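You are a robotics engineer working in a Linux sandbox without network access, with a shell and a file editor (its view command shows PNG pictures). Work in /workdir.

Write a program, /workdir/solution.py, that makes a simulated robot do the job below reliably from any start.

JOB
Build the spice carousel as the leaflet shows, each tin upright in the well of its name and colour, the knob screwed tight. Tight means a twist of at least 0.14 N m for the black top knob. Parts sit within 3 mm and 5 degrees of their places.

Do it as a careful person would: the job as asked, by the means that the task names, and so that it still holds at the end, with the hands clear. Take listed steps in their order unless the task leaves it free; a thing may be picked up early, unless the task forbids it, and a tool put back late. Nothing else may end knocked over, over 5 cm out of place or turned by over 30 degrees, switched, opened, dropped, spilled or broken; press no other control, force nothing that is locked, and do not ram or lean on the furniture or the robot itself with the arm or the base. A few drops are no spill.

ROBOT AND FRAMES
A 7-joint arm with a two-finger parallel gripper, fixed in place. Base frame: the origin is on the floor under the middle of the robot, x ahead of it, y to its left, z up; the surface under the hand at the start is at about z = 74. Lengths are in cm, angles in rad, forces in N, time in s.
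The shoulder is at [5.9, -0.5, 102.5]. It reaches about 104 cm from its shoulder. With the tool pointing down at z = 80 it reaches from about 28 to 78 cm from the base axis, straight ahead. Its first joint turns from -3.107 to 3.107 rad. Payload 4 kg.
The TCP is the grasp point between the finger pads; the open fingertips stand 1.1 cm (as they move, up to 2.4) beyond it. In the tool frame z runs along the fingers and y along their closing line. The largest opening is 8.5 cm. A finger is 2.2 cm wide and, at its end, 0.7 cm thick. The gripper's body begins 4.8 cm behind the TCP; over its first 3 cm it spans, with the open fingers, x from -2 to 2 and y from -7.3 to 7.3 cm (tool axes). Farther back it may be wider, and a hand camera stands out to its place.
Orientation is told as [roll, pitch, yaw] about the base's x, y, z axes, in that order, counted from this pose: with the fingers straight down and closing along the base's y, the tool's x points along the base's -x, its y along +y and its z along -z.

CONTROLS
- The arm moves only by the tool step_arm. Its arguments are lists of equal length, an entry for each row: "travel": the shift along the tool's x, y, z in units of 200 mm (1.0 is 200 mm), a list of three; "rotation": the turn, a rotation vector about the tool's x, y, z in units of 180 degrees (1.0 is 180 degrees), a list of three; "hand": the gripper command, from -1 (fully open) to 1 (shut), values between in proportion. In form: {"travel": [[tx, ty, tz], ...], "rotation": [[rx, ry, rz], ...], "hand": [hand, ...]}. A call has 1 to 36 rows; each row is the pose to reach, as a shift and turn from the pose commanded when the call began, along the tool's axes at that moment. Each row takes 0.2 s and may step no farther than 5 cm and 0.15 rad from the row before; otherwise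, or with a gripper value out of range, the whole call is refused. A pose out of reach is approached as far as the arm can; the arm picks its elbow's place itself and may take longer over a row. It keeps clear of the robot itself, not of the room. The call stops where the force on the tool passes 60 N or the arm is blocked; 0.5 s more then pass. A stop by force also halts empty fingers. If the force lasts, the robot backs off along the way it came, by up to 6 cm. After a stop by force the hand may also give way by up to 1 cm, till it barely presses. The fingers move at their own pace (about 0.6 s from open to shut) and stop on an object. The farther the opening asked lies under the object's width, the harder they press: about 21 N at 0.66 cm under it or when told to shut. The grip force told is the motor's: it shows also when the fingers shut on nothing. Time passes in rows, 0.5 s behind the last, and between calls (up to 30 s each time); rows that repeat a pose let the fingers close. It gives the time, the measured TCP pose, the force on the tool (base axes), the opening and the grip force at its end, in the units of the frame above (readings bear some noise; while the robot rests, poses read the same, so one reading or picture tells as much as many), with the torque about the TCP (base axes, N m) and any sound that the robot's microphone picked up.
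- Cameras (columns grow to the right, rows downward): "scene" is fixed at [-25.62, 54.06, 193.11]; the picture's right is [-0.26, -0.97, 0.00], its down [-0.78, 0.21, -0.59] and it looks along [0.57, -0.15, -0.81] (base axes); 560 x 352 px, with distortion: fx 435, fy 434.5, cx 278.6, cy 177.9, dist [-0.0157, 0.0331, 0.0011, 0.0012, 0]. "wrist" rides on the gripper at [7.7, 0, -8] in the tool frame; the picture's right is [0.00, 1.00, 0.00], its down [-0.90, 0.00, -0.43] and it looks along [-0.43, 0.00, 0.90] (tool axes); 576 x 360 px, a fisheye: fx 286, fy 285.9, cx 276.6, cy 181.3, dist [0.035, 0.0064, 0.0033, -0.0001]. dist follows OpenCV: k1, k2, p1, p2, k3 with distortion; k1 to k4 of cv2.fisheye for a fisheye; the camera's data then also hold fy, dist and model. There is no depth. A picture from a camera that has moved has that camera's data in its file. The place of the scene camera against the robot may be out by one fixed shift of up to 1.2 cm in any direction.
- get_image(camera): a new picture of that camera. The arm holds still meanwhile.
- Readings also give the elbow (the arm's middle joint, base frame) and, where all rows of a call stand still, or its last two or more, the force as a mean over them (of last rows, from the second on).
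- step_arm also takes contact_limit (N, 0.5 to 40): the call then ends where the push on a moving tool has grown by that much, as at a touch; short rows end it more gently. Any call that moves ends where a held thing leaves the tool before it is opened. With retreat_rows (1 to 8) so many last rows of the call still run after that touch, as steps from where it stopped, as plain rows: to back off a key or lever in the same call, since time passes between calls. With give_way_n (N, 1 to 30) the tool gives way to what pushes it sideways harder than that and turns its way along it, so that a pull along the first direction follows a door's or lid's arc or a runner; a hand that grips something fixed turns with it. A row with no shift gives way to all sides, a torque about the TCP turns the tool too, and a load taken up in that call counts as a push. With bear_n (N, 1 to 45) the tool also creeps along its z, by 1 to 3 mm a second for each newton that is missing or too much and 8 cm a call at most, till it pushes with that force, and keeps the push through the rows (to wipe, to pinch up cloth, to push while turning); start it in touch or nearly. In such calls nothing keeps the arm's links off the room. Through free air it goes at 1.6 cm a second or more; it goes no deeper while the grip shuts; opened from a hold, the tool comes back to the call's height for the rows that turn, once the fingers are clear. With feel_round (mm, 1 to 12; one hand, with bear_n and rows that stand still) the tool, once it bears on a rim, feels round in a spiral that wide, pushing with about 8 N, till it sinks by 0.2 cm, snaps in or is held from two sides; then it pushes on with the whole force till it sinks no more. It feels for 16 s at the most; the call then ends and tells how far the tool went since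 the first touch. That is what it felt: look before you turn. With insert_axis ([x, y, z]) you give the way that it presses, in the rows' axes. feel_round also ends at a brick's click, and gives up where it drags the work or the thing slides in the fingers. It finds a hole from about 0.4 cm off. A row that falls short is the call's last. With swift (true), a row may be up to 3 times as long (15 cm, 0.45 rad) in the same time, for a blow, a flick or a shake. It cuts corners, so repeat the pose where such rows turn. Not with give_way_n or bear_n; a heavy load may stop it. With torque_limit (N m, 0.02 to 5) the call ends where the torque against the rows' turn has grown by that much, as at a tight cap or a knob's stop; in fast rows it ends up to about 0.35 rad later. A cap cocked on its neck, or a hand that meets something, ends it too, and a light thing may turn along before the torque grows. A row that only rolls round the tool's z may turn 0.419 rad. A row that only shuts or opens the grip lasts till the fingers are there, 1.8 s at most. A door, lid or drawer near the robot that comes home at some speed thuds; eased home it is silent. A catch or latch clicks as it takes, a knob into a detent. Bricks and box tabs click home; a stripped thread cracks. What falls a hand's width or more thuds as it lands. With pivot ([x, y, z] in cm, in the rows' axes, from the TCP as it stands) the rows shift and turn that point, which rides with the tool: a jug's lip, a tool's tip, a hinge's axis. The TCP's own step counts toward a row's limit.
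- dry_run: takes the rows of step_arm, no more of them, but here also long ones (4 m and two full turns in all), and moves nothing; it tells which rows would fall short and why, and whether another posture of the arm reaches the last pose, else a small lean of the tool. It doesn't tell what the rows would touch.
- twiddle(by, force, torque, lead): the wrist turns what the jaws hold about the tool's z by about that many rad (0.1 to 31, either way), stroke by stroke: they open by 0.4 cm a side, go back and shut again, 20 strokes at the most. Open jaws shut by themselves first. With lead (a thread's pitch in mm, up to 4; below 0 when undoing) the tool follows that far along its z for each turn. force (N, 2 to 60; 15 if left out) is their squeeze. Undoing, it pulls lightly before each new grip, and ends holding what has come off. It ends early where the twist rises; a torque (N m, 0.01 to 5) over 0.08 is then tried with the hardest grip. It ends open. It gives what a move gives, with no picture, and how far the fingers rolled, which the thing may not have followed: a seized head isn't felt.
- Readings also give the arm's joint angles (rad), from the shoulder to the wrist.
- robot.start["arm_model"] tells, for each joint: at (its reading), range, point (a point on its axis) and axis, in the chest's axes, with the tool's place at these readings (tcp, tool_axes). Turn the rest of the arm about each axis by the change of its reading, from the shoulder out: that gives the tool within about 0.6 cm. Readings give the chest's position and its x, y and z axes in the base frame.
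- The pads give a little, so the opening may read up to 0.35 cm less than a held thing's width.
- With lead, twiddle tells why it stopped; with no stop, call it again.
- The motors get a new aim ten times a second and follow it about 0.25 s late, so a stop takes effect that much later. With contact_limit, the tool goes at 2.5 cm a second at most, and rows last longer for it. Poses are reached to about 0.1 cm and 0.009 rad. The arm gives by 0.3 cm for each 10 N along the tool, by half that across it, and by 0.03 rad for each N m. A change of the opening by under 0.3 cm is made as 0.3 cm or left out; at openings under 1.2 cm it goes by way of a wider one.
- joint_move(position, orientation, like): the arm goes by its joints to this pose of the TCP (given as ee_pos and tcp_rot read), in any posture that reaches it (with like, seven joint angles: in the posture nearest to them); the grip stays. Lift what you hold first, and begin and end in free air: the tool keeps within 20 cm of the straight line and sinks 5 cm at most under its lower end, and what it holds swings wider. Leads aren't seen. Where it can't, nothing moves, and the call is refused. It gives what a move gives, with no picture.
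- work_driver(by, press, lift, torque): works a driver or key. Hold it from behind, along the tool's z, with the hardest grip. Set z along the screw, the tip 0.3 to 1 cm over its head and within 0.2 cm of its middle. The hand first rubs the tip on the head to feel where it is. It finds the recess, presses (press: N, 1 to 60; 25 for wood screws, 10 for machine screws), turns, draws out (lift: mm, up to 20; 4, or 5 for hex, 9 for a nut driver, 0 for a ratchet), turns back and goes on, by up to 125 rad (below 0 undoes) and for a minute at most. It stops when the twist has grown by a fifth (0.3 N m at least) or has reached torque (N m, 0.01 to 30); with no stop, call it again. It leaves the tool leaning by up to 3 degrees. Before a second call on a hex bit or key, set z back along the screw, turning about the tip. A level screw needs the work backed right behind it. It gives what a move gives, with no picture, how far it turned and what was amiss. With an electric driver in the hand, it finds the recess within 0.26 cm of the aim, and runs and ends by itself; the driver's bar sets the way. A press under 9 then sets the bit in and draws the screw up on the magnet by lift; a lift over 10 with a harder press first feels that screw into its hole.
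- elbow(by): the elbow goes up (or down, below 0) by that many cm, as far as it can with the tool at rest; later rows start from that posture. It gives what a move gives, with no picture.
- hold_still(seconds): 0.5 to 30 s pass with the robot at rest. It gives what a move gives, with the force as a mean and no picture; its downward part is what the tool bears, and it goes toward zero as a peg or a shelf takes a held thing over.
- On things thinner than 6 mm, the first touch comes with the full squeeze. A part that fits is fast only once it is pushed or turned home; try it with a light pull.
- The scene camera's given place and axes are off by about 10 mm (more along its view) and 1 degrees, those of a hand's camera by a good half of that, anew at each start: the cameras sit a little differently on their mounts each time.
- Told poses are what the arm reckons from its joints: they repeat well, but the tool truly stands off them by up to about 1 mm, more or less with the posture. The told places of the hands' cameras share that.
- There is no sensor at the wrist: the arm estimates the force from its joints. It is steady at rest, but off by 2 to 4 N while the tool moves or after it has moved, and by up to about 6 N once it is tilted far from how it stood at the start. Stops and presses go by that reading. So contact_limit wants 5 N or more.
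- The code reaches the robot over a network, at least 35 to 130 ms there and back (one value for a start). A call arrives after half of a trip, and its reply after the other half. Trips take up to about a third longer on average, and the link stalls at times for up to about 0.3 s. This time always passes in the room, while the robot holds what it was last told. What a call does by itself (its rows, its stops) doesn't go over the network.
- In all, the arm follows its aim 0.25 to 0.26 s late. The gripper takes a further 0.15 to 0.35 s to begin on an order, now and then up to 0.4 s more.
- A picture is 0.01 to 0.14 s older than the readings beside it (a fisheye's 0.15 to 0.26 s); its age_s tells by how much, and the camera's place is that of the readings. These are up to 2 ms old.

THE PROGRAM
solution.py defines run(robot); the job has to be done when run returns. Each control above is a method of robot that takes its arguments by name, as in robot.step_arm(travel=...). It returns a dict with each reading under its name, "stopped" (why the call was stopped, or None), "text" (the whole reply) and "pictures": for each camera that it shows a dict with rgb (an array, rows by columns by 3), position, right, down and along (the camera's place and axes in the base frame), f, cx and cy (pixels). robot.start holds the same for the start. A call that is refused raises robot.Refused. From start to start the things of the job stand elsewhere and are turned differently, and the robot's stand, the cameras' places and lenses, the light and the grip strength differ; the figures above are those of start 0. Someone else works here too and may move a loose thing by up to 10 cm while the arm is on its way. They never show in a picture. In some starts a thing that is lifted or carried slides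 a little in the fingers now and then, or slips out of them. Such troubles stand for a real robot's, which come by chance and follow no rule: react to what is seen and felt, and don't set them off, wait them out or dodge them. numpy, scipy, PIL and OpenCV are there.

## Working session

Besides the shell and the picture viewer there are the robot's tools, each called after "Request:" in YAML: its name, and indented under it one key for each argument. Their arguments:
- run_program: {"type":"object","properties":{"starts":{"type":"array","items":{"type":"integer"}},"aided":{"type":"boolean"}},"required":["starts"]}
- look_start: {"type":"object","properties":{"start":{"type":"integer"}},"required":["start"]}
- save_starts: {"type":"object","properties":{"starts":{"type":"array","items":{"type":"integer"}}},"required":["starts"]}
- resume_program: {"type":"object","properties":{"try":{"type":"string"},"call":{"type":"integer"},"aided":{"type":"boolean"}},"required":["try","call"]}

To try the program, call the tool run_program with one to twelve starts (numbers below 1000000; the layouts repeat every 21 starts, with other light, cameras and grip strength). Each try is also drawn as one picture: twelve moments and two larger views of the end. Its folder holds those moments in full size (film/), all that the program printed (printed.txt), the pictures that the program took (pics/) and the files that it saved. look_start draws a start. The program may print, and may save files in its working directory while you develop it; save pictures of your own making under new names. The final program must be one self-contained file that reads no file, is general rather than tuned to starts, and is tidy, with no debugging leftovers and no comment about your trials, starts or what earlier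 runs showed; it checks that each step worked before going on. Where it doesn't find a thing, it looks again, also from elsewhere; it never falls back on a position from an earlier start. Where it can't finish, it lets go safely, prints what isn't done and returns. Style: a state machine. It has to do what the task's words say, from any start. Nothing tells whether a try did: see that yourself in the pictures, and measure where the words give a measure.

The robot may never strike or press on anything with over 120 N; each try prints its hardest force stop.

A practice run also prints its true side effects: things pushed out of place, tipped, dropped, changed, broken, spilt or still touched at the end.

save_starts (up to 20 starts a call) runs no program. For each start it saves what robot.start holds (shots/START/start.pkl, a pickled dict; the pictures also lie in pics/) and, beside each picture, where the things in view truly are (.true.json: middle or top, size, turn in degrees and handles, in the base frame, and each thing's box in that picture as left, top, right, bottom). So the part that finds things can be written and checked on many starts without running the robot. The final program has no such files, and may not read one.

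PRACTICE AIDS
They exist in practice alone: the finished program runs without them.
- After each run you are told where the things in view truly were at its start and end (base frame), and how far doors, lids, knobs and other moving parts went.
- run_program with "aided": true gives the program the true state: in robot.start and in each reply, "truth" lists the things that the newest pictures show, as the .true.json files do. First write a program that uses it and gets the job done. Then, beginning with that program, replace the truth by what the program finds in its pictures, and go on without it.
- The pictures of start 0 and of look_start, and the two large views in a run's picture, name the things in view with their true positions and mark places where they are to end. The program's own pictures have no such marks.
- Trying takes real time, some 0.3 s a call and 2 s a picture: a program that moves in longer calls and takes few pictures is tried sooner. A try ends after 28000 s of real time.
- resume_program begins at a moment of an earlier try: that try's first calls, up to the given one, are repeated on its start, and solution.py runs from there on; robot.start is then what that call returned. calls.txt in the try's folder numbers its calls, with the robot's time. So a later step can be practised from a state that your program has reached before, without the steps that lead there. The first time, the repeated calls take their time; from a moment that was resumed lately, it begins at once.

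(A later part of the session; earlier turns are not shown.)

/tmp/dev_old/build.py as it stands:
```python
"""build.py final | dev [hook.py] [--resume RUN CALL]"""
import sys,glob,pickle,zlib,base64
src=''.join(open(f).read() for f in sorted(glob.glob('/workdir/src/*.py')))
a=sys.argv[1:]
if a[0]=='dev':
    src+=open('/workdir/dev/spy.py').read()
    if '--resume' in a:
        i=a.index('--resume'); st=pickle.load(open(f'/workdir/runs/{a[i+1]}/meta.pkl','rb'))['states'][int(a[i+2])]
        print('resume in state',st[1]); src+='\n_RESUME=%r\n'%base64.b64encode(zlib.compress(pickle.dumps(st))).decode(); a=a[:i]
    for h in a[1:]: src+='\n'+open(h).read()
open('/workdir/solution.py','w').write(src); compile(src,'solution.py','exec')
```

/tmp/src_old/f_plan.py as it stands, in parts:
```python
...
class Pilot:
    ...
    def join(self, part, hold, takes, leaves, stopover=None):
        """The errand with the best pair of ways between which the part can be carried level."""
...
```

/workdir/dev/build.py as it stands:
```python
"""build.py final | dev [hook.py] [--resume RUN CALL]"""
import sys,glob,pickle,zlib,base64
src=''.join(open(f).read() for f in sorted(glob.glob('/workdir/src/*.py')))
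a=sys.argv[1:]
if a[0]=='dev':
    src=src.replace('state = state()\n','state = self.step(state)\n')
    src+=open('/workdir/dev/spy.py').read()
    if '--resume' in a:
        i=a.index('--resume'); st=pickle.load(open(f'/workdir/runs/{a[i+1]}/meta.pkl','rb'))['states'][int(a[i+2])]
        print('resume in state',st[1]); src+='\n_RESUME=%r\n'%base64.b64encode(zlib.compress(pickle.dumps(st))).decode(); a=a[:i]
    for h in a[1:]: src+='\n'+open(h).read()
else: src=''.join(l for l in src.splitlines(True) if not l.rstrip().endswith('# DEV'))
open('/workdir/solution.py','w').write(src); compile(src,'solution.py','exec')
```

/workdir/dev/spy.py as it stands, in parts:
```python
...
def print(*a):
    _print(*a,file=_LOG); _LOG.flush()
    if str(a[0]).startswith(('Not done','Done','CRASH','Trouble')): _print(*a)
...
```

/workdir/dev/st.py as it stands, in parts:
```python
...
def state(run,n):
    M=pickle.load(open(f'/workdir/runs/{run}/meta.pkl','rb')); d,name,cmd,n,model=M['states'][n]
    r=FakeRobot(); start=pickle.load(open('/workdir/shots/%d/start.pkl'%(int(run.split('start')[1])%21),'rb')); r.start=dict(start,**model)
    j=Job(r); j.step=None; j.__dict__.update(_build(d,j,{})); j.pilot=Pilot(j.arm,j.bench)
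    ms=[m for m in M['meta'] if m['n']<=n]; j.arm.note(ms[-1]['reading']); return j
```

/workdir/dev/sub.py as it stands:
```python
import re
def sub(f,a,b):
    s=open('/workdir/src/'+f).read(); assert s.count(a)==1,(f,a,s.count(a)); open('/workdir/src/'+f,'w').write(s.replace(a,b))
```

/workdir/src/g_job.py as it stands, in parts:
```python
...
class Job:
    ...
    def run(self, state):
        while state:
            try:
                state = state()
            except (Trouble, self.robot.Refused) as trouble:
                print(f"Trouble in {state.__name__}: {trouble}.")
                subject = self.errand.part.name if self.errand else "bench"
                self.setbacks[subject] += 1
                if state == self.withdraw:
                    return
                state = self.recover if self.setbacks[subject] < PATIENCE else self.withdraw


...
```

View /workdir/runs/026_start3/film.png

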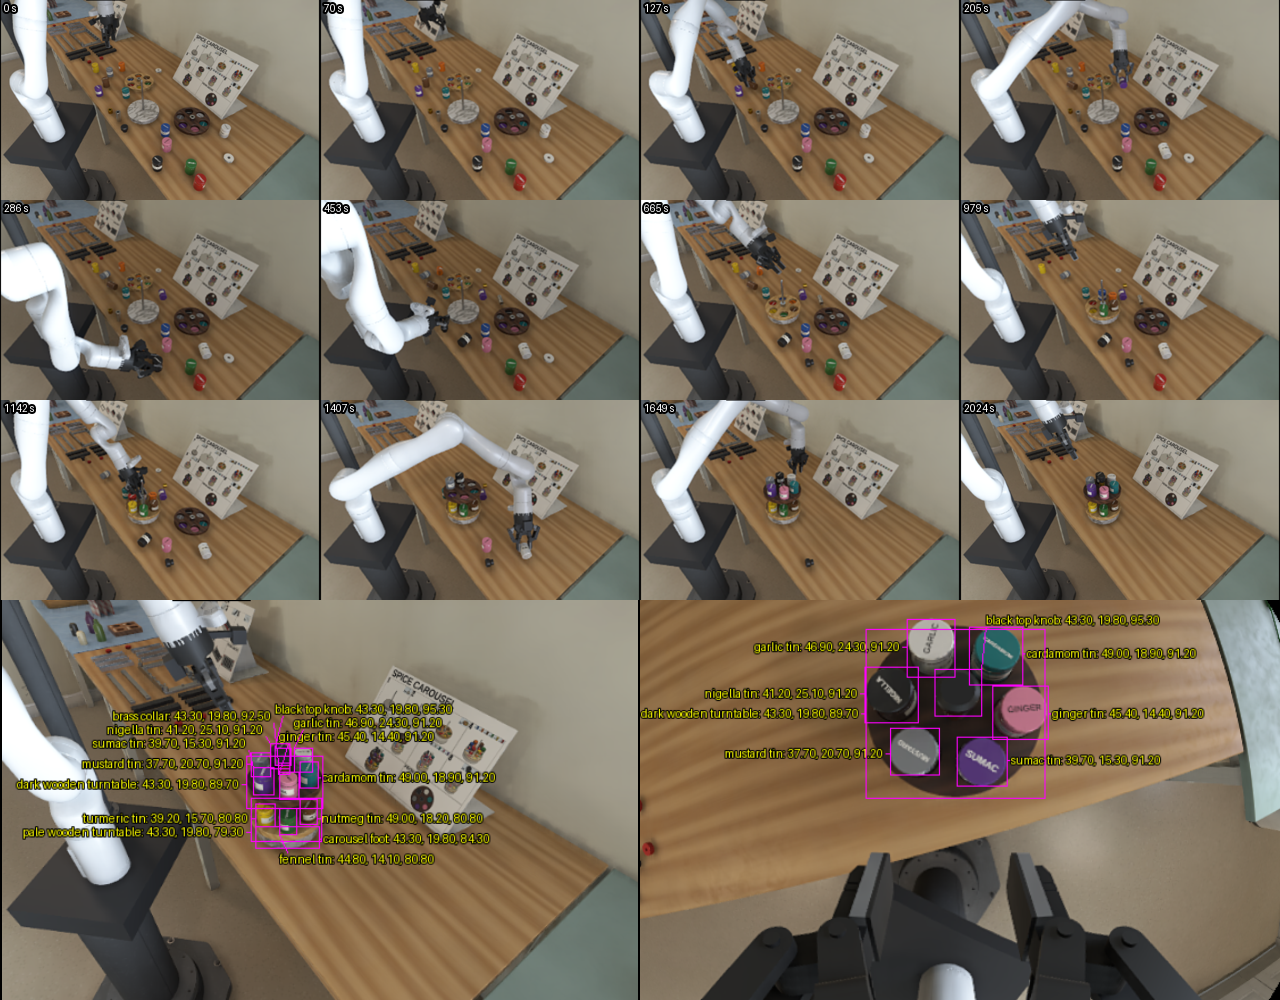

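```bash
cd /workdir; cp -r src /tmp/src_v3; python3 - <<'E'
exec(open('/workdir/dev/sub.py').read())
sub('g_job.py','''            except (Trouble, self.robot.Refused) as trouble:
                print(f"Trouble in {state.__name__}: {trouble}.")
''','''            except Exception as trouble:    # a refused call or a fit that fails is a setback, too
                print(f"Trouble in {state.__name__}: {trouble}.")
                if not isinstance(trouble, Trouble): print("CRASH", _tb.format_exc()[-900:])  # DEV
''')
E
cat > dev/brief.py <<'E'
"""brief.py RUN... : the troubles of runs with their context, and the weakest checks"""
import sys,re,glob
for run in sys.argv[1:]:
    L=open(f'/workdir/runs/{run}/log.txt').read().split('\n')
    st=''; out=[]; weak=[]
    for l in L:
        if l.startswith('=='): st=l[3:]
        if l.startswith(('Trouble','CRASH','Not done')) or 'REFUSED' in l: out.append('   '+st[:52]+' -> '+l.strip()[:150])
        if l.startswith('  felt') or l.startswith('  lettered'): out.append('   '+st[:52]+l)
        if l.startswith('  survey') and '[]' not in l[:12]: out.append('   '+l[:200])
        m=re.match(r'  (sight|hold|carousel).*\[(.*)\] (\d+) (\d+)',l)
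        if m and int(m[4])>=40 and 0.2<int(m[3])/int(m[4])<0.42: weak.append(st.split(' after ')[1].split()[0]+' '+l.strip()[:22].split('[')[0]+f'{m[3]}/{m[4]}')
        if m and m[1]=='hold':
            v=[float(x) for x in m[2].split()]
            if abs(v[1])>0.4 or abs(v[2])>0.15: weak.append(st.split(' after ')[1].split()[0]+l[1:])
    print(run,[l for l in L if l.startswith('Done in')],'ferries',sum('== set_down' in l for l in L),[l.strip() for l in L if 'knob left' in l])
    for o in out: print(o)
    if weak: print('   weak:','; '.join(weak))
E
python3 dev/build.py dev
```

```text
(no output)
```

Request:
run_program:
  starts: [105,106,107,108,109,110,111,112,113,114,115,116]
  aided: true

```text
start 105: the program ran to its end; ended at 1173 s after 613 calls; force stops 0; side effects: none; picture: runs/027_start105/film.png
truly, at the start (base frame, cm): carousel foot middle [58.1, 34.0, 84.3], turned 145.0 degrees; chilli tin middle [96.8, 19.7, 76.7], turned -91.0 degrees; turmeric tin middle [33.6, 25.5, 76.7], turned 142.0 degrees; fennel tin middle [69.6, -5.5, 76.7], turned -53.0 degrees; nutmeg tin middle [25.6, 40.6, 76.7], turned 128.0 degrees; mace tin middle [15.8, 43.3, 76.7], turned -147.0 degrees; caraway tin middle [51.6, 15.0, 76.7], turned 19.0 degrees; pale wooden turntable middle [45.2, 53.6, 75.8], turned -47.0 degrees; white bearing ring middle [30.3, 58.0, 74.5], turned 40.0 degrees; sumac tin middle [17.9, 56.0, 76.7], turned -131.0 degrees; ginger tin middle [94.4, 1.1, 76.7], turned 32.0 degrees; cardamom tin middle [23.6, 50.9, 76.7], turned -140.0 degrees; garlic tin middle [87.7, 14.1, 76.7], turned -67.0 degrees; nigella tin middle [62.4, -0.4, 76.7], turned -138.0 degrees; mustard tin middle [33.2, 66.9, 76.7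], turned 21.0 degrees; dark wooden turntable middle [72.9, 20.9, 75.8], turned -44.0 degrees
truly, at the end (base frame, cm): carousel foot middle [58.0, 33.9, 84.3], turned 145.0 degrees; chilli tin middle [52.7, 31.7, 80.8], turned -150.0 degrees; turmeric tin middle [57.3, 28.2, 80.8], turned 150.0 degrees; fennel tin middle [62.7, 30.5, 80.8], turned 59.0 degrees; pale wooden turntable middle [58.1, 33.9, 79.3], turned -67.0 degrees; sumac tin middle [54.5, 29.4, 91.2], turned 140.0 degrees; ginger tin middle [60.2, 28.5, 91.2], turned -178.0 degrees; cardamom tin middle [63.8, 33.0, 91.2], turned 94.0 degrees; garlic tin middle [61.8, 38.4, 91.2], turned -44.0 degrees; nigella tin middle [56.0, 39.2, 91.2], turned -61.0 degrees; mustard tin middle [52.4, 34.8, 91.2], turned -18.0 degrees; dark wooden turntable middle [58.1, 33.9, 89.7], turned -39.0 degrees; brass collar middle [58.1, 33.9, 92.5], turned -134.0 degrees; black top knob middle [58.0, 33.9, 95.3], turned -137.0 degrees
Trouble in reach: the fennel is not where it should be.
Trouble in screw_knob: the knob did not catch the thread.
Done: the carousel is built.
Done in 1405 s, 613 calls, fitted 19

start 106: the program ran to its end; ended at 1132 s after 580 calls; force stops 0; side effects: none; picture: runs/027_start106/film.png
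truly, at the start (base frame, cm): carousel foot middle [42.4, -23.9, 84.3], turned -48.0 degrees; chilli tin middle [11.5, -37.5, 76.7], turned -71.0 degrees; turmeric tin middle [49.2, -5.8, 76.7], turned 167.0 degrees; fennel tin middle [18.8, -17.1, 76.7], turned -76.0 degrees; nutmeg tin middle [74.4, 2.0, 76.7], turned -122.0 degrees; mace tin middle [53.3, 11.0, 76.7], turned -117.0 degrees; caraway tin middle [7.2, -48.4, 76.7], turned -85.0 degrees; pale wooden turntable middle [60.9, -13.7, 75.8], turned -132.0 degrees; white bearing ring middle [44.4, 3.6, 74.5], turned 85.0 degrees; sumac tin middle [72.5, 20.1, 76.7], turned 154.0 degrees; ginger tin middle [21.4, -29.8, 76.7], turned -90.0 degrees; cardamom tin middle [59.6, 18.7, 76.7], turned 85.0 degrees; garlic tin middle [11.9, -62.4, 76.7], turned -164.0 degrees; nigella tin middle [3.3, -40.1, 76.7], turned 79.0 degrees; mustard tin middle [35.4, -3.6, 76.7], turned -131.0 degrees; dark wooden turntable middle [29.8, -41.3, 75.8], turned -138.0 degrees
truly, at the end (base frame, cm): carousel foot middle [42.4, -23.9, 84.3], turned -48.0 degrees; chilli tin middle [37.3, -21.0, 80.8], turned -56.0 degrees; nutmeg tin middle [47.4, -26.8, 80.8], turned 171.0 degrees; mace tin middle [47.4, -21.0, 80.8], turned -135.0 degrees; caraway tin middle [42.4, -18.1, 80.8], turned -47.0 degrees; pale wooden turntable middle [42.4, -24.0, 79.3], turned -119.0 degrees; sumac tin middle [36.7, -23.0, 91.2], turned 64.0 degrees; ginger tin middle [38.8, -28.5, 91.2], turned -15.0 degrees; cardamom tin middle [44.5, -29.2, 91.2], turned -35.0 degrees; garlic tin middle [48.1, -24.7, 91.2], turned -124.0 degrees; nigella tin middle [46.1, -19.3, 91.2], turned -176.0 degrees; mustard tin middle [40.3, -18.4, 91.2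], turned -155.0 degrees; dark wooden turntable middle [42.4, -23.9, 89.7], turned -99.0 degrees; long steel spacer middle [42.4, -23.9, 84.0], turned 83.0 degrees; brass collar middle [42.4, -23.9, 92.5], turned 47.0 degrees; black top knob middle [42.4, -23.9, 95.3], turned 83.0 degrees
Trouble in grasp: stopped in lifting: stopped in row 7: the held thing left the tool; the commanded pose is now the measured one.
Trouble in carry: the garlic has slipped out.
Done: the carousel is built.
Done in 1372 s, 580 calls, fitted 19

start 107: the program ran to its end; ended at 1299 s after 702 calls; force stops 0; side effects: none; picture: runs/027_start107/film.png
truly, at the start (base frame, cm): carousel foot middle [54.5, 37.7, 84.3], turned -39.0 degrees; chilli tin middle [80.2, 12.6, 76.7], turned 8.0 degrees; turmeric tin middle [38.7, 24.4, 76.7], turned 12.0 degrees; fennel tin middle [88.5, 19.4, 76.7], turned 25.0 degrees; nutmeg tin middle [35.8, 34.9, 76.7], turned -135.0 degrees; mace tin middle [29.2, 63.2, 76.7], turned -148.0 degrees; caraway tin middle [51.8, 18.3, 76.7], turned -80.0 degrees; pale wooden turntable middle [41.7, 53.2, 75.8], turned -51.0 degrees; white bearing ring middle [27.8, 35.9, 74.5], turned 69.0 degrees; sumac tin middle [38.1, 71.0, 76.7], turned -97.0 degrees; ginger tin middle [73.3, -3.0, 76.7], turned -121.0 degrees; cardamom tin middle [23.2, 45.9, 76.7], turned -119.0 degrees; garlic tin middle [72.0, 7.2, 76.7], turned 4.0 degrees; nigella tin middle [88.9, 5.7, 76.7], turned -79.0 degrees; mustard tin middle [20.1, 60.5, 76.7], turned 104.0 degrees; dark wooden turntable middle [68.6, 23.3, 75.8], turned -45.0 degrees
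truly, at the end (base frame, cm): carousel foot middle [54.5, 37.7, 84.3], turned -39.0 degrees; chilli tin middle [49.1, 39.6, 80.9], turned -67.0 degrees; turmeric tin middle [50.2, 34.0, 80.9], turned -6.0 degrees; fennel tin middle [55.7, 32.1, 80.8], turned 75.0 degrees; nutmeg tin middle [60.1, 35.8, 80.8], turned 126.0 degrees; pale wooden turntable middle [54.5, 37.7, 79.3], turned -109.0 degrees; sumac tin middle [51.5, 32.8, 91.2], turned 173.0 degrees; ginger tin middle [57.2, 32.5, 91.2], turned 22.0 degrees; cardamom tin middle [60.3, 37.3, 91.2], turned 133.0 degrees; garlic tin middle [57.8, 42.5, 91.2], turned 27.0 degrees; nigella tin middle [51.9, 42.8, 91.2], turned -42.0 degrees; mustard tin middle [48.8, 37.9, 91.2], turned 142.0 degrees; dark wooden turntable middle [54.5, 37.6, 89.7], turned -33.0 degrees; brass collar middle [54.5, 37.6, 92.5], turned -118.0 degrees; black top knob middle [54.5, 37.7, 95.3], turned -149.0 degrees
Trouble in carry: stopped on the way: the held thing left the tool; the commanded pose is now the measured one.
Trouble in carry: stopped on the way: the held thing left the tool; the commanded pose is now the measured one.
Trouble in carry: stopped on the way: the held thing left the tool; the commanded pose is now the measured one.
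Trouble in carry: the ginger has slipped out.
Done: the carousel is built.
Done in 1537 s, 700 calls, fitted 19

start 108: the program ran to its end; ended at 1027 s after 522 calls; force stops 0; side effects: none; picture: runs/027_start108/film.png
truly, at the start (base frame, cm): carousel foot middle [43.3, 19.8, 84.3], turned -40.0 degrees; chilli tin middle [70.8, -14.9, 76.7], turned 134.0 degrees; turmeric tin middle [5.0, 53.5, 76.7], turned -123.0 degrees; fennel tin middle [67.4, -9.2, 76.7], turned -180.0 degrees; nutmeg tin middle [17.1, 39.0, 76.7], turned -145.0 degrees; mace tin middle [21.6, 57.3, 76.7], turned -118.0 degrees; caraway tin middle [55.8, 7.5, 76.7], turned -32.0 degrees; pale wooden turntable middle [35.6, 44.9, 75.8], turned -43.0 degrees; white bearing ring middle [45.3, 60.0, 74.5], turned 113.0 degrees; sumac tin middle [16.1, 30.4, 76.7], turned -38.0 degrees; ginger tin middle [57.3, -0.3, 76.7], turned -129.0 degrees; cardamom tin middle [31.3, 31.0, 76.7], turned 38.0 degrees; garlic tin middle [82.4, 11.2, 76.7], turned -65.0 degrees; nigella tin middle [54.7, -9.7, 76.7], turned -35.0 degrees; mustard tin middle [15.8, 50.0, 76.7], turned -15.0 degrees; dark wooden turntable middle [67.7, 17.2, 75.8], turned -45.0 degrees
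truly, at the end (base frame, cm): carousel foot middle [43.3, 19.8, 84.3], turned -40.0 degrees; turmeric tin middle [39.2, 15.7, 80.9], turned 162.0 degrees; fennel tin middle [44.8, 14.1, 80.9], turned -83.0 degrees; nutmeg tin middle [48.9, 18.2, 80.8], turned 87.0 degrees; pale wooden turntable middle [43.3, 19.8, 79.3], turned -106.0 degrees; sumac tin middle [39.7, 15.3, 91.2], turned -120.0 degrees; ginger tin middle [45.5, 14.4, 91.2], turned -54.0 degrees; cardamom tin middle [49.0, 19.0, 91.2], turned -98.0 degrees; garlic tin middle [46.9, 24.4, 91.2], turned -45.0 degrees; nigella tin middle [41.2, 25.2, 91.2], turned 48.0 degrees; mustard tin middle [37.6, 20.7, 91.2], turned -62.0 degrees; dark wooden turntable middle [43.3, 19.8, 89.7], turned -38.0 degrees; long steel spacer middle [43.3, 19.8, 84.0], turned 135.0 degrees; brass collar middle [43.4, 19.8, 92.5], turned -120.0 degrees; black top knob middle [43.3, 19.8, 95.3], turned 78.0 degrees
Done: the carousel is built.
Done in 1205 s, 522 calls, fitted 19

start 109: the program ran to its end; ended at 1055 s after 553 calls; force stops 0; side effects: none; picture: runs/027_start109/film.png
truly, at the start (base frame, cm): carousel foot middle [58.2, 33.3, 84.3], turned 48.0 degrees; chilli tin middle [85.8, -9.0, 76.7], turned -18.0 degrees; turmeric tin middle [27.7, 55.8, 76.7], turned -92.0 degrees; fennel tin middle [76.8, -8.0, 76.7], turned -151.0 degrees; nutmeg tin middle [20.9, 59.7, 76.7], turned -159.0 degrees; mace tin middle [19.7, 40.6, 76.7], turned -164.0 degrees; caraway tin middle [74.6, -16.0, 76.7], turned -94.0 degrees; pale wooden turntable middle [43.8, 48.1, 75.8], turned -45.0 degrees; white bearing ring middle [44.4, 28.3, 74.5], turned 92.0 degrees; sumac tin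 middle [30.3, 37.1, 76.7], turned -115.0 degrees; ginger tin middle [71.1, -2.3, 76.7], turned -142.0 degrees; cardamom tin middle [22.5, 47.5, 76.7], turned -154.0 degrees; garlic tin middle [62.9, -7.5, 76.7], turned 66.0 degrees; nigella tin middle [81.0, 8.1, 76.7], turned -39.0 degrees; mustard tin middle [9.9, 58.2, 76.7], turned 164.0 degrees; dark wooden turntable middle [72.1, 19.8, 75.8], turned -45.0 degrees
truly, at the end (base frame, cm): carousel foot middle [58.1, 33.4, 84.3], turned 39.0 degrees; turmeric tin middle [54.1, 29.3, 80.8], turned -145.0 degrees; fennel tin middle [59.7, 27.8, 80.8], turned -84.0 degrees; nutmeg tin middle [63.8, 31.8, 80.8], turned 134.0 degrees; pale wooden turntable middle [58.2, 33.4, 79.3], turned -106.0 degrees; sumac tin middle [54.1, 29.4, 91.2], turned 170.0 degrees; ginger tin middle [59.5, 27.8, 91.2], turned -75.0 degrees; cardamom tin middle [63.6, 31.8, 91.2], turned 86.0 degrees; garlic tin middle [62.2, 37.4, 91.2], turned 81.0 degrees; nigella tin middle [56.7, 39.0, 91.2], turned 22.0 degrees; mustard tin middle [52.6, 35.0, 91.2], turned 101.0 degrees; dark wooden turntable middle [58.1, 33.4, 89.7], turned -46.0 degrees; brass collar middle [58.2, 33.4, 92.5], turned -107.0 degrees; black top knob middle [58.1, 33.4, 95.3], turned 52.0 degrees
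Trouble in reach: the caraway is not where it should be.
Done: the carousel is built.
Done in 1223 s, 552 calls, fitted 19

start 110: the program ran to its end; ended at 940 s after 612 calls; force stops 1, the hardest at 92 N; side effects: none; picture: runs/027_start110/film.png
truly, at the start (base frame, cm): carousel foot middle [49.7, 19.8, 84.3], turned 136.0 degrees; chilli tin middle [75.9, -5.2, 76.7], turned 172.0 degrees; turmeric tin middle [39.9, 8.4, 76.7], turned 130.0 degrees; fennel tin middle [84.7, -2.9, 76.7], turned -138.0 degrees; nutmeg tin middle [26.6, 62.2, 76.7], turned 2.0 degrees; mace tin middle [37.1, 58.3, 76.7], turned -80.0 degrees; caraway tin middle [44.1, 3.1, 76.7], turned 95.0 degrees; pale wooden turntable middle [40.1, 37.3, 75.8], turned -44.0 degrees; white bearing ring middle [17.6, 34.8, 74.5], turned -177.0 degrees; sumac tin middle [7.2, 43.5, 76.7], turned 139.0 degrees; ginger tin middle [78.4, -16.1, 76.7], turned 119.0 degrees; cardamom tin middle [27.4, 50.2, 76.7], turned 1.0 degrees; garlic tin middle [65.9, -15.3, 76.7], turned -154.0 degrees; nigella tin middle [94.6, 1.7, 76.7], turned -54.0 degrees; mustard tin middle [19.6, 56.7, 76.7], turned -157.0 degrees; dark wooden turntable middle [67.5, 10.0, 75.8], turned -47.0 degrees
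truly, at the end (base frame, cm): carousel foot middle [49.7, 19.8, 84.3], turned 136.0 degrees; chilli tin middle [45.1, 16.3, 80.9], turned -91.0 degrees; turmeric tin middle [50.3, 14.0, 80.9], turned 176.0 degrees; fennel tin middle [55.1, 17.3, 80.9], turned -33.0 degrees; nutmeg tin middle [54.4, 23.2, 80.9], turned -65.0 degrees; mace tin middle [49.1, 25.6, 80.9], turned -85.0 degrees; caraway tin middle [44.5, 22.2, 80.9], turned 117.0 degrees; pale wooden turntable middle [49.7, 19.7, 79.3], turned -54.0 degrees; white bearing ring middle [17.6, 34.8, 74.5], turned -177.0 degrees; sumac tin middle [7.2, 43.5, 76.7], turned 139.0 degrees; ginger tin middle [78.4, -16.1, 76.7], turned 119.0 degrees; cardamom tin middle [27.4, 50.2, 76.7], turned 1.0 degrees; garlic tin middle [65.9, -15.3, 76.7], turned -154.0 degrees; nigella tin middle [94.6, 1.7, 76.7], turned -54.0 degrees; mustard tin middle [19.6, 56.7, 76.7], turned -157.0 degrees; dark wooden turntable middle [67.5, 10.0, 75.8], turned -47.0 degrees
Trouble in carry: stopped on the way: the held thing left the tool; the commanded pose is now the measured one.
Trouble in grasp: the sleeve is not where it should be.
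Trouble in choose: the sleeve is out of sight or out of reach.
Trouble in reach: the sleeve is not where it should be.
Trouble in grasp: the sleeve is not where it should be.
Trouble in reach: stopped on the way: the force on the tool passed its limit at 92 N (the readings are from after the stop); the commanded pose is now the measured one.
Trouble in grasp: the sleeve is not where it should be.
Trouble in choose: the sleeve is out of sight or out of reach.
Trouble in reach: the sleeve is not where it should be.
Not done: sleeve, second ring, dark, mustard, nigella, garlic, cardamom, ginger, sumac, collar, knob not fitted.
Done in 1001 s, 612 calls, fitted 8

start 111: the program ran to its end; ended at 1011 s after 698 calls; force stops 0; side effects: none; picture: runs/027_start111/film.png
truly, at the start (base frame, cm): carousel foot middle [50.8, 29.0, 84.3], turned -44.0 degrees; chilli tin middle [76.2, -0.4, 76.7], turned 55.0 degrees; turmeric tin middle [34.8, 68.0, 76.7], turned -146.0 degrees; fennel tin middle [58.7, 0.0, 76.7], turned 69.0 degrees; nutmeg tin middle [22.3, 55.9, 76.7], turned -73.0 degrees; mace tin middle [19.7, 48.1, 76.7], turned -46.0 degrees; caraway tin middle [52.6, 9.9, 76.7], turned -26.0 degrees; pale wooden turntable middle [42.5, 49.0, 75.8], turned -43.0 degrees; white bearing ring middle [36.1, 21.2, 74.5], turned -103.0 degrees; sumac tin middle [30.6, 61.2, 76.7], turned 175.0 degrees; ginger tin middle [95.8, 15.6, 76.7], turned -64.0 degrees; cardamom tin middle [27.7, 40.9, 76.7], turned -144.0 degrees; garlic tin middle [69.8, -8.5, 76.7], turned 45.0 degrees; nigella tin middle [81.2, 12.7, 76.7], turned 79.0 degrees; mustard tin middle [20.9, 33.5, 76.7], turned -14.0 degrees; dark wooden turntable middle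 [66.8, 18.5, 75.8], turned -44.0 degrees
truly, at the end (base frame, cm): carousel foot middle [50.8, 29.0, 84.3], turned -44.0 degrees; chilli tin middle [45.1, 29.9, 80.8], turned -170.0 degrees; turmeric tin middle [47.2, 24.4, 80.9], turned 154.0 degrees; fennel tin middle [52.9, 23.6, 80.9], turned 156.0 degrees; nutmeg tin middle [56.5, 28.1, 80.9], turned 169.0 degrees; pale wooden turntable middle [50.8, 29.0, 79.3], turned -99.0 degrees; sumac tin middle [47.3, 24.5, 91.3], turned -162.0 degrees; ginger tin middle [95.8, 15.6, 76.7], turned -64.0 degrees; cardamom tin middle [56.5, 28.1, 91.3], turned 111.0 degrees; garlic tin middle [54.4, 33.5, 91.2], turned 68.0 degrees; nigella tin middle [48.7, 34.4, 91.2], turned 136.0 degrees; mustard tin middle [45.2, 29.9, 91.2], turned -46.0 degrees; dark wooden turntable middle [50.8, 29.0, 89.7], turned -39.0 degrees; long steel spacer middle [50.8, 29.0, 84.0], turned -154.0 degrees; brass collar middle [41.6, 10.2, 75.0], turned 10.0 degrees; black top knob middle [45.1, 16.7, 75.6], turned -72.0 degrees
Trouble in reach: the fennel is not where it should be.
Trouble in choose: the ginger is out of sight or out of reach.
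Trouble in choose: the ginger is out of sight or out of reach.
Trouble in choose: the ginger is out of sight or out of reach.
Trouble in choose: the ginger is out of sight or out of reach.
Trouble in choose: the ginger is out of sight or out of reach.
Trouble in choose: the ginger is out of sight or out of reach.
Trouble in choose: the ginger is out of sight or out of reach.
Not done: ginger, collar, knob not fitted.
Done in 1074 s, 698 calls, fitted 16

start 112: the program ran to its end; ended at 985 s after 519 calls; force stops 0; side effects: none; picture: runs/027_start112/film.png
truly, at the start (base frame, cm): carousel foot middle [53.4, 22.3, 84.3], turned -45.0 degrees; chilli tin middle [43.3, -0.1, 76.7], turned 110.0 degrees; turmeric tin middle [29.8, 18.8, 76.7], turned -144.0 degrees; fennel tin middle [68.7, -16.7, 76.7], turned 152.0 degrees; nutmeg tin middle [11.9, 46.8, 76.7], turned -171.0 degrees; mace tin middle [24.8, 24.2, 76.7], turned 22.0 degrees; caraway tin middle [50.9, -4.3, 76.7], turned -154.0 degrees; pale wooden turntable middle [39.2, 37.5, 75.8], turned -124.0 degrees; white bearing ring middle [18.5, 27.9, 74.5], turned -122.0 degrees; sumac tin middle [19.8, 42.6, 76.7], turned -133.0 degrees; ginger tin middle [80.4, -11.0, 76.7], turned 121.0 degrees; cardamom tin middle [38.9, 58.4, 76.7], turned 37.0 degrees; garlic tin middle [75.6, -26.4, 76.7], turned -159.0 degrees; nigella tin middle [57.1, -1.3, 76.7], turned 146.0 degrees; mustard tin middle [19.7, 53.4, 76.7], turned -75.0 degrees; dark wooden turntable middle [71.3, 9.3, 75.8], turned 115.0 degrees
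truly, at the end (base frame, cm): carousel foot middle [53.4, 22.3, 84.3], turned -45.0 degrees; chilli tin middle [50.9, 27.6, 80.8], turned 109.0 degrees; turmeric tin middle [47.5, 22.7, 80.9], turned 140.0 degrees; fennel tin middle [50.2, 17.5, 80.8], turned -171.0 degrees; nutmeg tin middle [56.0, 17.1, 80.8], turned -179.0 degrees; caraway tin middle [56.7, 27.1, 80.8], turned -124.0 degrees; pale wooden turntable middle [53.4, 22.3, 79.3], turned -154.0 degrees; sumac tin middle [57.1, 26.7, 91.2], turned 145.0 degrees; ginger tin middle [51.4, 27.6, 91.2], turned -157.0 degrees; cardamom tin middle [47.7, 23.3, 91.2], turned -68.0 degrees; garlic tin middle [49.7, 17.8, 91.2], turned -124.0 degrees; nigella tin middle [55.3, 16.8, 91.2], turned -141.0 degrees; mustard tin middle [59.1, 21.3, 91.2], turned -129.0 degrees; dark wooden turntable middle [53.4, 22.3, 89.7], turned 140.0 degrees; long steel spacer middle [53.4, 22.2, 84.0], turned -112.0 degrees; brass collar middle [53.4, 22.2, 92.5], turned -44.0 degrees
Done: the carousel is built.
Done in 1157 s, 519 calls, fitted 19

start 113: the program ran to its end; ended at 1063 s after 524 calls; force stops 0; side effects: none; picture: runs/027_start113/film.png
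truly, at the start (base frame, cm): carousel foot middle [51.9, 35.1, 84.3], turned 130.0 degrees; chilli tin middle [81.7, 15.7, 76.7], turned -64.0 degrees; turmeric tin middle [2.5, 56.3, 76.7], turned 14.0 degrees; fennel tin middle [82.5, 1.4, 76.7], turned -150.0 degrees; nutmeg tin middle [26.4, 39.0, 76.7], turned -116.0 degrees; mace tin middle [24.0, 30.4, 76.7], turned 40.0 degrees; caraway tin middle [66.7, -14.6, 76.7], turned 96.0 degrees; pale wooden turntable middle [36.8, 48.1, 75.8], turned -45.0 degrees; white bearing ring middle [13.2, 46.6, 74.5], turned 101.0 degrees; sumac tin middle [20.7, 54.8, 76.7], turned 83.0 degrees; ginger tin middle [65.4, 0.4, 76.7], turned -179.0 degrees; cardamom tin middle [12.9, 70.2, 76.7], turned 166.0 degrees; garlic tin middle [76.1, -5.8, 76.7], turned 43.0 degrees; nigella tin middle [90.1, 24.0, 76.7], turned -26.0 degrees; mustard tin middle [35.3, 72.0, 76.7], turned 63.0 degrees; dark wooden turntable middle [65.0, 21.0, 75.8], turned -43.0 degrees
truly, at the end (base frame, cm): carousel foot middle [52.0, 35.1, 84.3], turned 130.0 degrees; chilli tin middle [48.0, 30.9, 80.8], turned -94.0 degrees; mace tin middle [50.4, 40.7, 80.8], turned 49.0 degrees; caraway tin middle [46.4, 36.5, 80.8], turned 126.0 degrees; pale wooden turntable middle [52.0, 35.1, 79.3], turned -44.0 degrees; sumac tin middle [49.1, 30.0, 91.2], turned 1.0 degrees; ginger tin middle [54.8, 30.0, 91.2], turned -96.0 degrees; cardamom tin middle [57.7, 35.0, 91.2], turned 46.0 degrees; garlic tin middle [54.8, 40.0, 91.2], turned 73.0 degrees; nigella tin middle [49.1, 40.2, 91.2], turned 94.0 degrees; mustard tin middle [46.2, 35.1, 91.2], turned 31.0 degrees; dark wooden turntable middle [52.0, 35.1, 89.7], turned -30.0 degrees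; brass collar middle [52.0, 35.1, 92.5], turned -2.0 degrees; black top knob middle [51.9, 35.1, 95.3], turned 150.0 degrees; carousel leaflet middle [71.4, 47.0, 87.3], turned -46.0 degrees
Done: the carousel is built.
Done in 1221 s, 524 calls, fitted 19

start 114: the program ran to its end; ended at 1073 s after 557 calls; force stops 0; side effects: none; picture: runs/027_start114/film.png
truly, at the start (base frame, cm): carousel foot middle [55.2, 31.6, 84.3], turned 33.0 degrees; chilli tin middle [78.8, 7.5, 76.7], turned 70.0 degrees; turmeric tin middle [13.0, 64.9, 76.7], turned -69.0 degrees; fennel tin middle [83.2, 28.4, 76.7], turned -39.0 degrees; nutmeg tin middle [14.2, 42.4, 76.7], turned -174.0 degrees; mace tin middle [24.4, 53.5, 76.7], turned 5.0 degrees; caraway tin middle [73.1, -15.9, 76.7], turned 19.0 degrees; pale wooden turntable middle [40.0, 44.9, 75.8], turned -45.0 degrees; white bearing ring middle [36.4, 61.9, 74.5], turned -29.0 degrees; sumac tin middle [16.2, 57.1, 76.7], turned -34.0 degrees; ginger tin middle [74.7, -5.3, 76.7], turned -133.0 degrees; cardamom tin middle [30.1, 32.5, 76.7], turned -41.0 degrees; garlic tin middle [62.3, -1.3, 76.7], turned 164.0 degrees; nigella tin middle [82.4, -8.4, 76.7], turned -127.0 degrees; mustard tin middle [22.3, 34.9, 76.7], turned 141.0 degrees; dark wooden turntable middle [68.6, 16.3, 75.8], turned -45.0 degrees
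truly, at the end (base frame, cm): carousel foot middle [55.2, 31.6, 84.3], turned 33.0 degrees; chilli tin middle [49.9, 29.7, 80.9], turned 145.0 degrees; turmeric tin middle [54.3, 26.0, 80.9], turned -103.0 degrees; nutmeg tin middle [60.8, 33.5, 80.8], turned 96.0 degrees; mace tin middle [56.3, 37.4, 80.8], turned -16.0 degrees; caraway tin middle [50.9, 35.3, 80.8], turned 25.0 degrees; pale wooden turntable middle [55.3, 31.6, 79.3], turned -70.0 degrees; sumac tin middle [51.7, 27.1, 91.2], turned -124.0 degrees; ginger tin middle [57.3, 26.3, 91.2], turned -57.0 degrees; cardamom tin middle [61.0, 30.7, 91.2], turned -137.0 degrees; garlic tin middle [58.8, 36.1, 91.2], turned -178.0 degrees; nigella tin middle [53.2, 37.0, 91.2], turned -99.0 degrees; mustard tin middle [49.6, 32.5, 91.2], turned 132.0 degrees; dark wooden turntable middle [55.3, 31.6, 89.7], turned -39.0 degrees; long steel spacer middle [55.3, 31.6, 84.0], turned 121.0 degrees; brass collar middle [55.2, 31.5, 92.5], turned 127.0 degrees
Trouble in grasp: stopped in lifting: stopped in row 5: the held thing left the tool; the commanded pose is now the measured one.
Done: the carousel is built.
Done in 1310 s, 557 calls, fitted 19

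start 115: the program ran to its end; ended at 1049 s after 506 calls; force stops 0; side effects: none; picture: runs/027_start115/film.png
truly, at the start (base frame, cm): carousel foot middle [55.8, 31.7, 84.3], turned -34.0 degrees; chilli tin middle [63.9, -2.5, 76.7], turned -48.0 degrees; turmeric tin middle [37.2, 70.1, 76.7], turned -167.0 degrees; fennel tin middle [92.6, 1.3, 76.7], turned 70.0 degrees; nutmeg tin middle [21.3, 63.7, 76.7], turned 132.0 degrees; mace tin middle [39.9, 57.2, 76.7], turned 147.0 degrees; caraway tin middle [80.5, 23.8, 76.7], turned -160.0 degrees; pale wooden turntable middle [33.5, 41.5, 75.8], turned -56.0 degrees; white bearing ring middle [36.1, 19.5, 74.5], turned 51.0 degrees; sumac tin middle [6.9, 47.6, 76.7], turned -50.0 degrees; ginger tin middle [65.2, -10.8, 76.7], turned 165.0 degrees; cardamom tin middle [21.6, 53.2, 76.7], turned 125.0 degrees; garlic tin middle [75.6, -14.3, 76.7], turned 15.0 degrees; nigella tin middle [84.7, 6.8, 76.7], turned -135.0 degrees; mustard tin middle [40.7, 25.6, 76.7], turned 46.0 degrees; dark wooden turntable middle [68.6, 16.3, 75.8], turned -45.0 degrees
truly, at the end (base frame, cm): carousel foot middle [55.8, 31.6, 84.3], turned -34.0 degrees; turmeric tin middle [52.9, 26.7, 80.9], turned 145.0 degrees; fennel tin middle [58.6, 26.6, 80.8], turned 144.0 degrees; nutmeg tin middle [61.7, 31.5, 80.8], turned 20.0 degrees; pale wooden turntable middle [55.8, 31.6, 79.3], turned -91.0 degrees; sumac tin middle [52.2, 27.3, 91.2], turned -163.0 degrees; ginger tin middle [57.8, 26.3, 91.2], turned -119.0 degrees; cardamom tin middle [61.5, 30.5, 91.2], turned 0.0 degrees; garlic tin middle [59.7, 36.1, 91.2], turned 47.0 degrees; nigella tin middle [54.0, 37.1, 91.2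], turned -120.0 degrees; mustard tin middle [50.2, 32.7, 91.2], turned 7.0 degrees; dark wooden turntable middle [55.9, 31.6, 89.7], turned -41.0 degrees; brass collar middle [55.8, 31.7, 92.5], turned 17.0 degrees; black top knob middle [55.8, 31.6, 95.3], turned -114.0 degrees
Done: the carousel is built.
Done in 1232 s, 506 calls, fitted 19

start 116: the program ran to its end; ended at 1041 s after 523 calls; force stops 0; side effects: none; picture: runs/027_start116/film.png
truly, at the start (base frame, cm): carousel foot middle [56.2, 34.1, 84.3], turned -48.0 degrees; chilli tin middle [49.2, 22.9, 76.7], turned -144.0 degrees; turmeric tin middle [22.7, 54.1, 76.7], turned 40.0 degrees; fennel tin middle [59.3, 11.0, 76.7], turned 123.0 degrees; nutmeg tin middle [44.1, 72.2, 76.7], turned -129.0 degrees; mace tin middle [27.4, 58.8, 76.7], turned 22.0 degrees; caraway tin middle [97.4, 20.8, 76.7], turned 120.0 degrees; pale wooden turntable middle [41.7, 50.9, 75.8], turned -35.0 degrees; white bearing ring middle [32.4, 39.6, 74.5], turned -39.0 degrees; sumac tin middle [15.6, 62.5, 76.7], turned 121.0 degrees; ginger tin middle [62.2, 0.3, 76.7], turned 16.0 degrees; cardamom tin middle [40.9, 29.6, 76.7], turned -155.0 degrees; garlic tin middle [78.3, -15.7, 76.7], turned 31.0 degrees; nigella tin middle [52.2, 12.9, 76.7], turned -40.0 degrees; mustard tin middle [31.8, 65.7, 76.7], turned -95.0 degrees; dark wooden turntable middle [76.2, 17.9, 75.8], turned -21.0 degrees
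truly, at the end (base frame, cm): carousel foot middle [56.0, 34.0, 84.3], turned -47.0 degrees; turmeric tin middle [53.1, 29.0, 80.8], turned -5.0 degrees; fennel tin middle [58.9, 29.0, 80.8], turned -163.0 degrees; nutmeg tin middle [61.8, 33.9, 80.8], turned -69.0 degrees; pale wooden turntable middle [56.0, 34.0, 79.3], turned -90.0 degrees; sumac tin middle [57.1, 28.3, 91.2], turned 69.0 degrees; ginger tin middle [61.5, 32.0, 91.2], turned -37.0 degrees; cardamom tin middle [60.4, 37.7, 91.2], turned 49.0 degrees; garlic tin middle [55.0, 39.6, 91.2], turned 97.0 degrees; nigella tin middle [50.6, 36.0, 91.2], turned 65.0 degrees; mustard tin middle [51.6, 30.3, 91.2], turned -132.0 degrees; dark wooden turntable middle [56.0, 34.0, 89.7], turned 10.0 degrees; brass collar middle [56.0, 34.0, 92.5], turned -45.0 degrees; black top knob middle [56.0, 34.0, 95.3], turned 100.0 degrees
Done: the carousel is built.
Done in 1326 s, 522 calls, fitted 19
```

```bash
cd /workdir
python3 dev/brief.py $(ls runs | grep ^027)
```

```text
027_start105 ['Done in 1405 s, 613 calls, fitted 19'] ferries 3 ['knob left 0.26']
   reach after #157 ('fennel', 0, '') 290s -> Trouble in reach: the fennel is not where it should be.
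   survey after #164  300s  lettered [0.82 0.84]
   screw_knob after #580 ('knob', 0, '') 1000s -> Trouble in screw_knob: the knob did not catch the thread.
027_start106 ['Done in 1372 s, 580 calls, fitted 19'] ferries 1 ['knob left 0.36']
   seat_tin after #340 ('nigella', 0, '') 621s  felt 0.32
   grasp after #352 ('garlic', 0, '') 685s -> Trouble in grasp: stopped in lifting: stopped in row 7: the held thing left the tool; the commanded pose is now the measured one.
   carry after #359 ('garlic', 0, '') 694s -> Trouble in carry: the garlic has slipped out.
027_start107 ['Done in 1537 s, 700 calls, fitted 19'] ferries 1 ['knob left 0.14']
   carry after #78 ('pale', 50, '') 158s -> #79 REFUSED joint_move it found no way there; nothing moved
   seat_tin after #200 ('turmeric', 0, '') 369s  felt -0.04
   carry after #321 ('mustard', 0, '') 616s -> Trouble in carry: stopped on the way: the held thing left the tool; the commanded pose is now the measured one.
   carry after #374 ('mustard', 90, 'ferry') 692s -> Trouble in carry: stopped on the way: the held thing left the tool; the commanded pose is now the measured one.
   carry after #427 ('mustard', 70, 'ferry') 787s -> #429 REFUSED joint_move it found no way there; nothing moved
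   carry after #536 ('ginger', 0, '') 980s -> Trouble in carry: stopped on the way: the held thing left the tool; the commanded pose is now the measured one.
   carry after #538 ('ginger', 0, '') 984s -> Trouble in carry: the ginger has slipped out.
   survey after #543  989s  lettered [0.39 0.29 0.29]
   weak: #421 sight mustard 18/47
027_start108 ['Done in 1205 s, 522 calls, fitted 19'] ferries 1 ['knob left 0.31']
   weak: #55 hold first ring 34/81; #246 hold sleeve 24/72; #246 hold sleeve [-0.02 -0.43  0.  ] 24 72
027_start109 ['Done in 1223 s, 552 calls, fitted 19'] ferries 0 ['knob left 0.22']
   carry after #75 ('pale', 50, '') 147s -> #76 REFUSED joint_move it found no way there; nothing moved
   reach after #87 ('caraway', 0, '') 176s -> Trouble in reach: the caraway is not where it should be.
   survey after #95  186s  lettered [0.72 0.65 0.56]
027_start110 ['Done in 1001 s, 612 calls, fitted 8'] ferries 0 []
   carry after #239 ('sleeve', 30, '') 413s -> Trouble in carry: stopped on the way: the held thing left the tool; the commanded pose is now the measured one.
   grasp after #287 ('sleeve', 60, 'ferry') 485s -> Trouble in grasp: the sleeve is not where it should be.
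   choose after #332  545s -> Trouble in choose: the sleeve is out of sight or out of reach.
   reach after #372 ('sleeve', 50, '') 611s -> Trouble in reach: the sleeve is not where it should be.
   grasp after #425 ('sleeve', 60, 'ferry') 695s -> Trouble in grasp: the sleeve is not where it should be.
   reach after #470 ('sleeve', 55, '') 759s -> Trouble in reach: stopped on the way: the force on the tool passed its limit at 92 N (the readings are from after the stop); the commanded pose is now
   grasp after #520 ('sleeve', 60, 'ferry') 850s -> Trouble in grasp: the sleeve is not where it should be.
   choose after #565  917s -> Trouble in choose: the sleeve is out of sight or out of reach.
   reach after #605 ('sleeve', 50, '') 986s -> Trouble in reach: the sleeve is not where it should be.
   withdraw after #611 ('sleeve', 50, '') 999s -> Not done: sleeve, second ring, dark, mustard, nigella, garlic, cardamom, ginger, sumac, collar, knob not fitted.
   weak: #372 sight sleeve 15/74
027_start111 ['Done in 1074 s, 698 calls, fitted 16'] ferries 0 []
   reach after #157 ('fennel', 0, '') 289s -> Trouble in reach: the fennel is not where it should be.
   survey after #164  299s  lettered [0.88 0.79 0.74]
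   choose after #457  762s -> Trouble in choose: the ginger is out of sight or out of reach.
   choose after #497  815s -> Trouble in choose: the ginger is out of sight or out of reach.
   choose after #537  868s -> Trouble in choose: the ginger is out of sight or out of reach.
   choose after #577  920s -> Trouble in choose: the ginger is out of sight or out of reach.
   choose after #617  973s -> Trouble in choose: the ginger is out of sight or out of reach.
   choose after #657  1019s -> Trouble in choose: the ginger is out of sight or out of reach.
   choose after #697  1069s -> Trouble in choose: the ginger is out of sight or out of reach.
   withdraw after #697  1072s -> Not done: ginger, collar, knob not fitted.
   weak: #236 hold turmeric [ 0.05 -0.68  0.  ] 37 49
027_start112 ['Done in 1157 s, 519 calls, fitted 19'] ferries 1 ['knob left 0.2']
   weak: #245 hold sleeve [ 0.02  1.02 -0.  ] 31 72; #267 hold second ring 34/83
027_start113 ['Done in 1221 s, 524 calls, fitted 19'] ferries 1 ['knob left 0.46']
   weak: #51 hold first ring 30/77; #246 hold sleeve [ 0.02  0.97 -0.  ] 39 72
027_start114 ['Done in 1310 s, 557 calls, fitted 19'] ferries 0 ['knob left 0.09']
   grasp after #238 ('sleeve', 30, '') 418s -> Trouble in grasp: stopped in lifting: stopped in row 5: the held thing left the tool; the commanded pose is now the measured one.
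   weak: #143 hold nutmeg 20/48
027_start115 ['Done in 1232 s, 506 calls, fitted 19'] ferries 0 ['knob left -0.23']
   seat_tin after #194 ('turmeric', 20, '') 339s  felt 0.01
   seat_tin after #218 ('chilli', 0, '') 396s  felt -0.06
   weak: #165 hold fennel 19/53; #246 hold sleeve 22/72; #346 sight nigella 20/50; #359 hold garlic 20/49; #359 hold garlic [ 0.09 -0.44 -0.  ] 20 49; #380 hold cardamom 17/48; #403 carousel 101/253
027_start116 ['Done in 1326 s, 522 calls, fitted 19'] ferries 1 ['knob left 0.26']
   carry after #74 ('pale', 50, '') 157s -> #75 REFUSED joint_move it found no way there; nothing moved
```

```bash
cd /workdir; awk '/after #225/,0' runs/027_start110/log.txt | grep -v "joint_move  t.*gap [0-9.]* *$" | grep -v "picture$" | grep -v "  well " | cut -c1-330 | head -70; cat dev/show.py
```

```text
exec(open('/workdir/dev/ld.py').read())
ms=metas(sys.argv[1]); a,b=int(sys.argv[2]),int(sys.argv[3]); k=float(sys.argv[4]) if len(sys.argv)>4 else 1
ims=[cv2.resize(shown(m),None,fx=k,fy=k,interpolation=cv2.INTER_AREA) for m in ms if a<=m['n']<=b]
sheet(ims,min(len(ims),int(3/k)))
```

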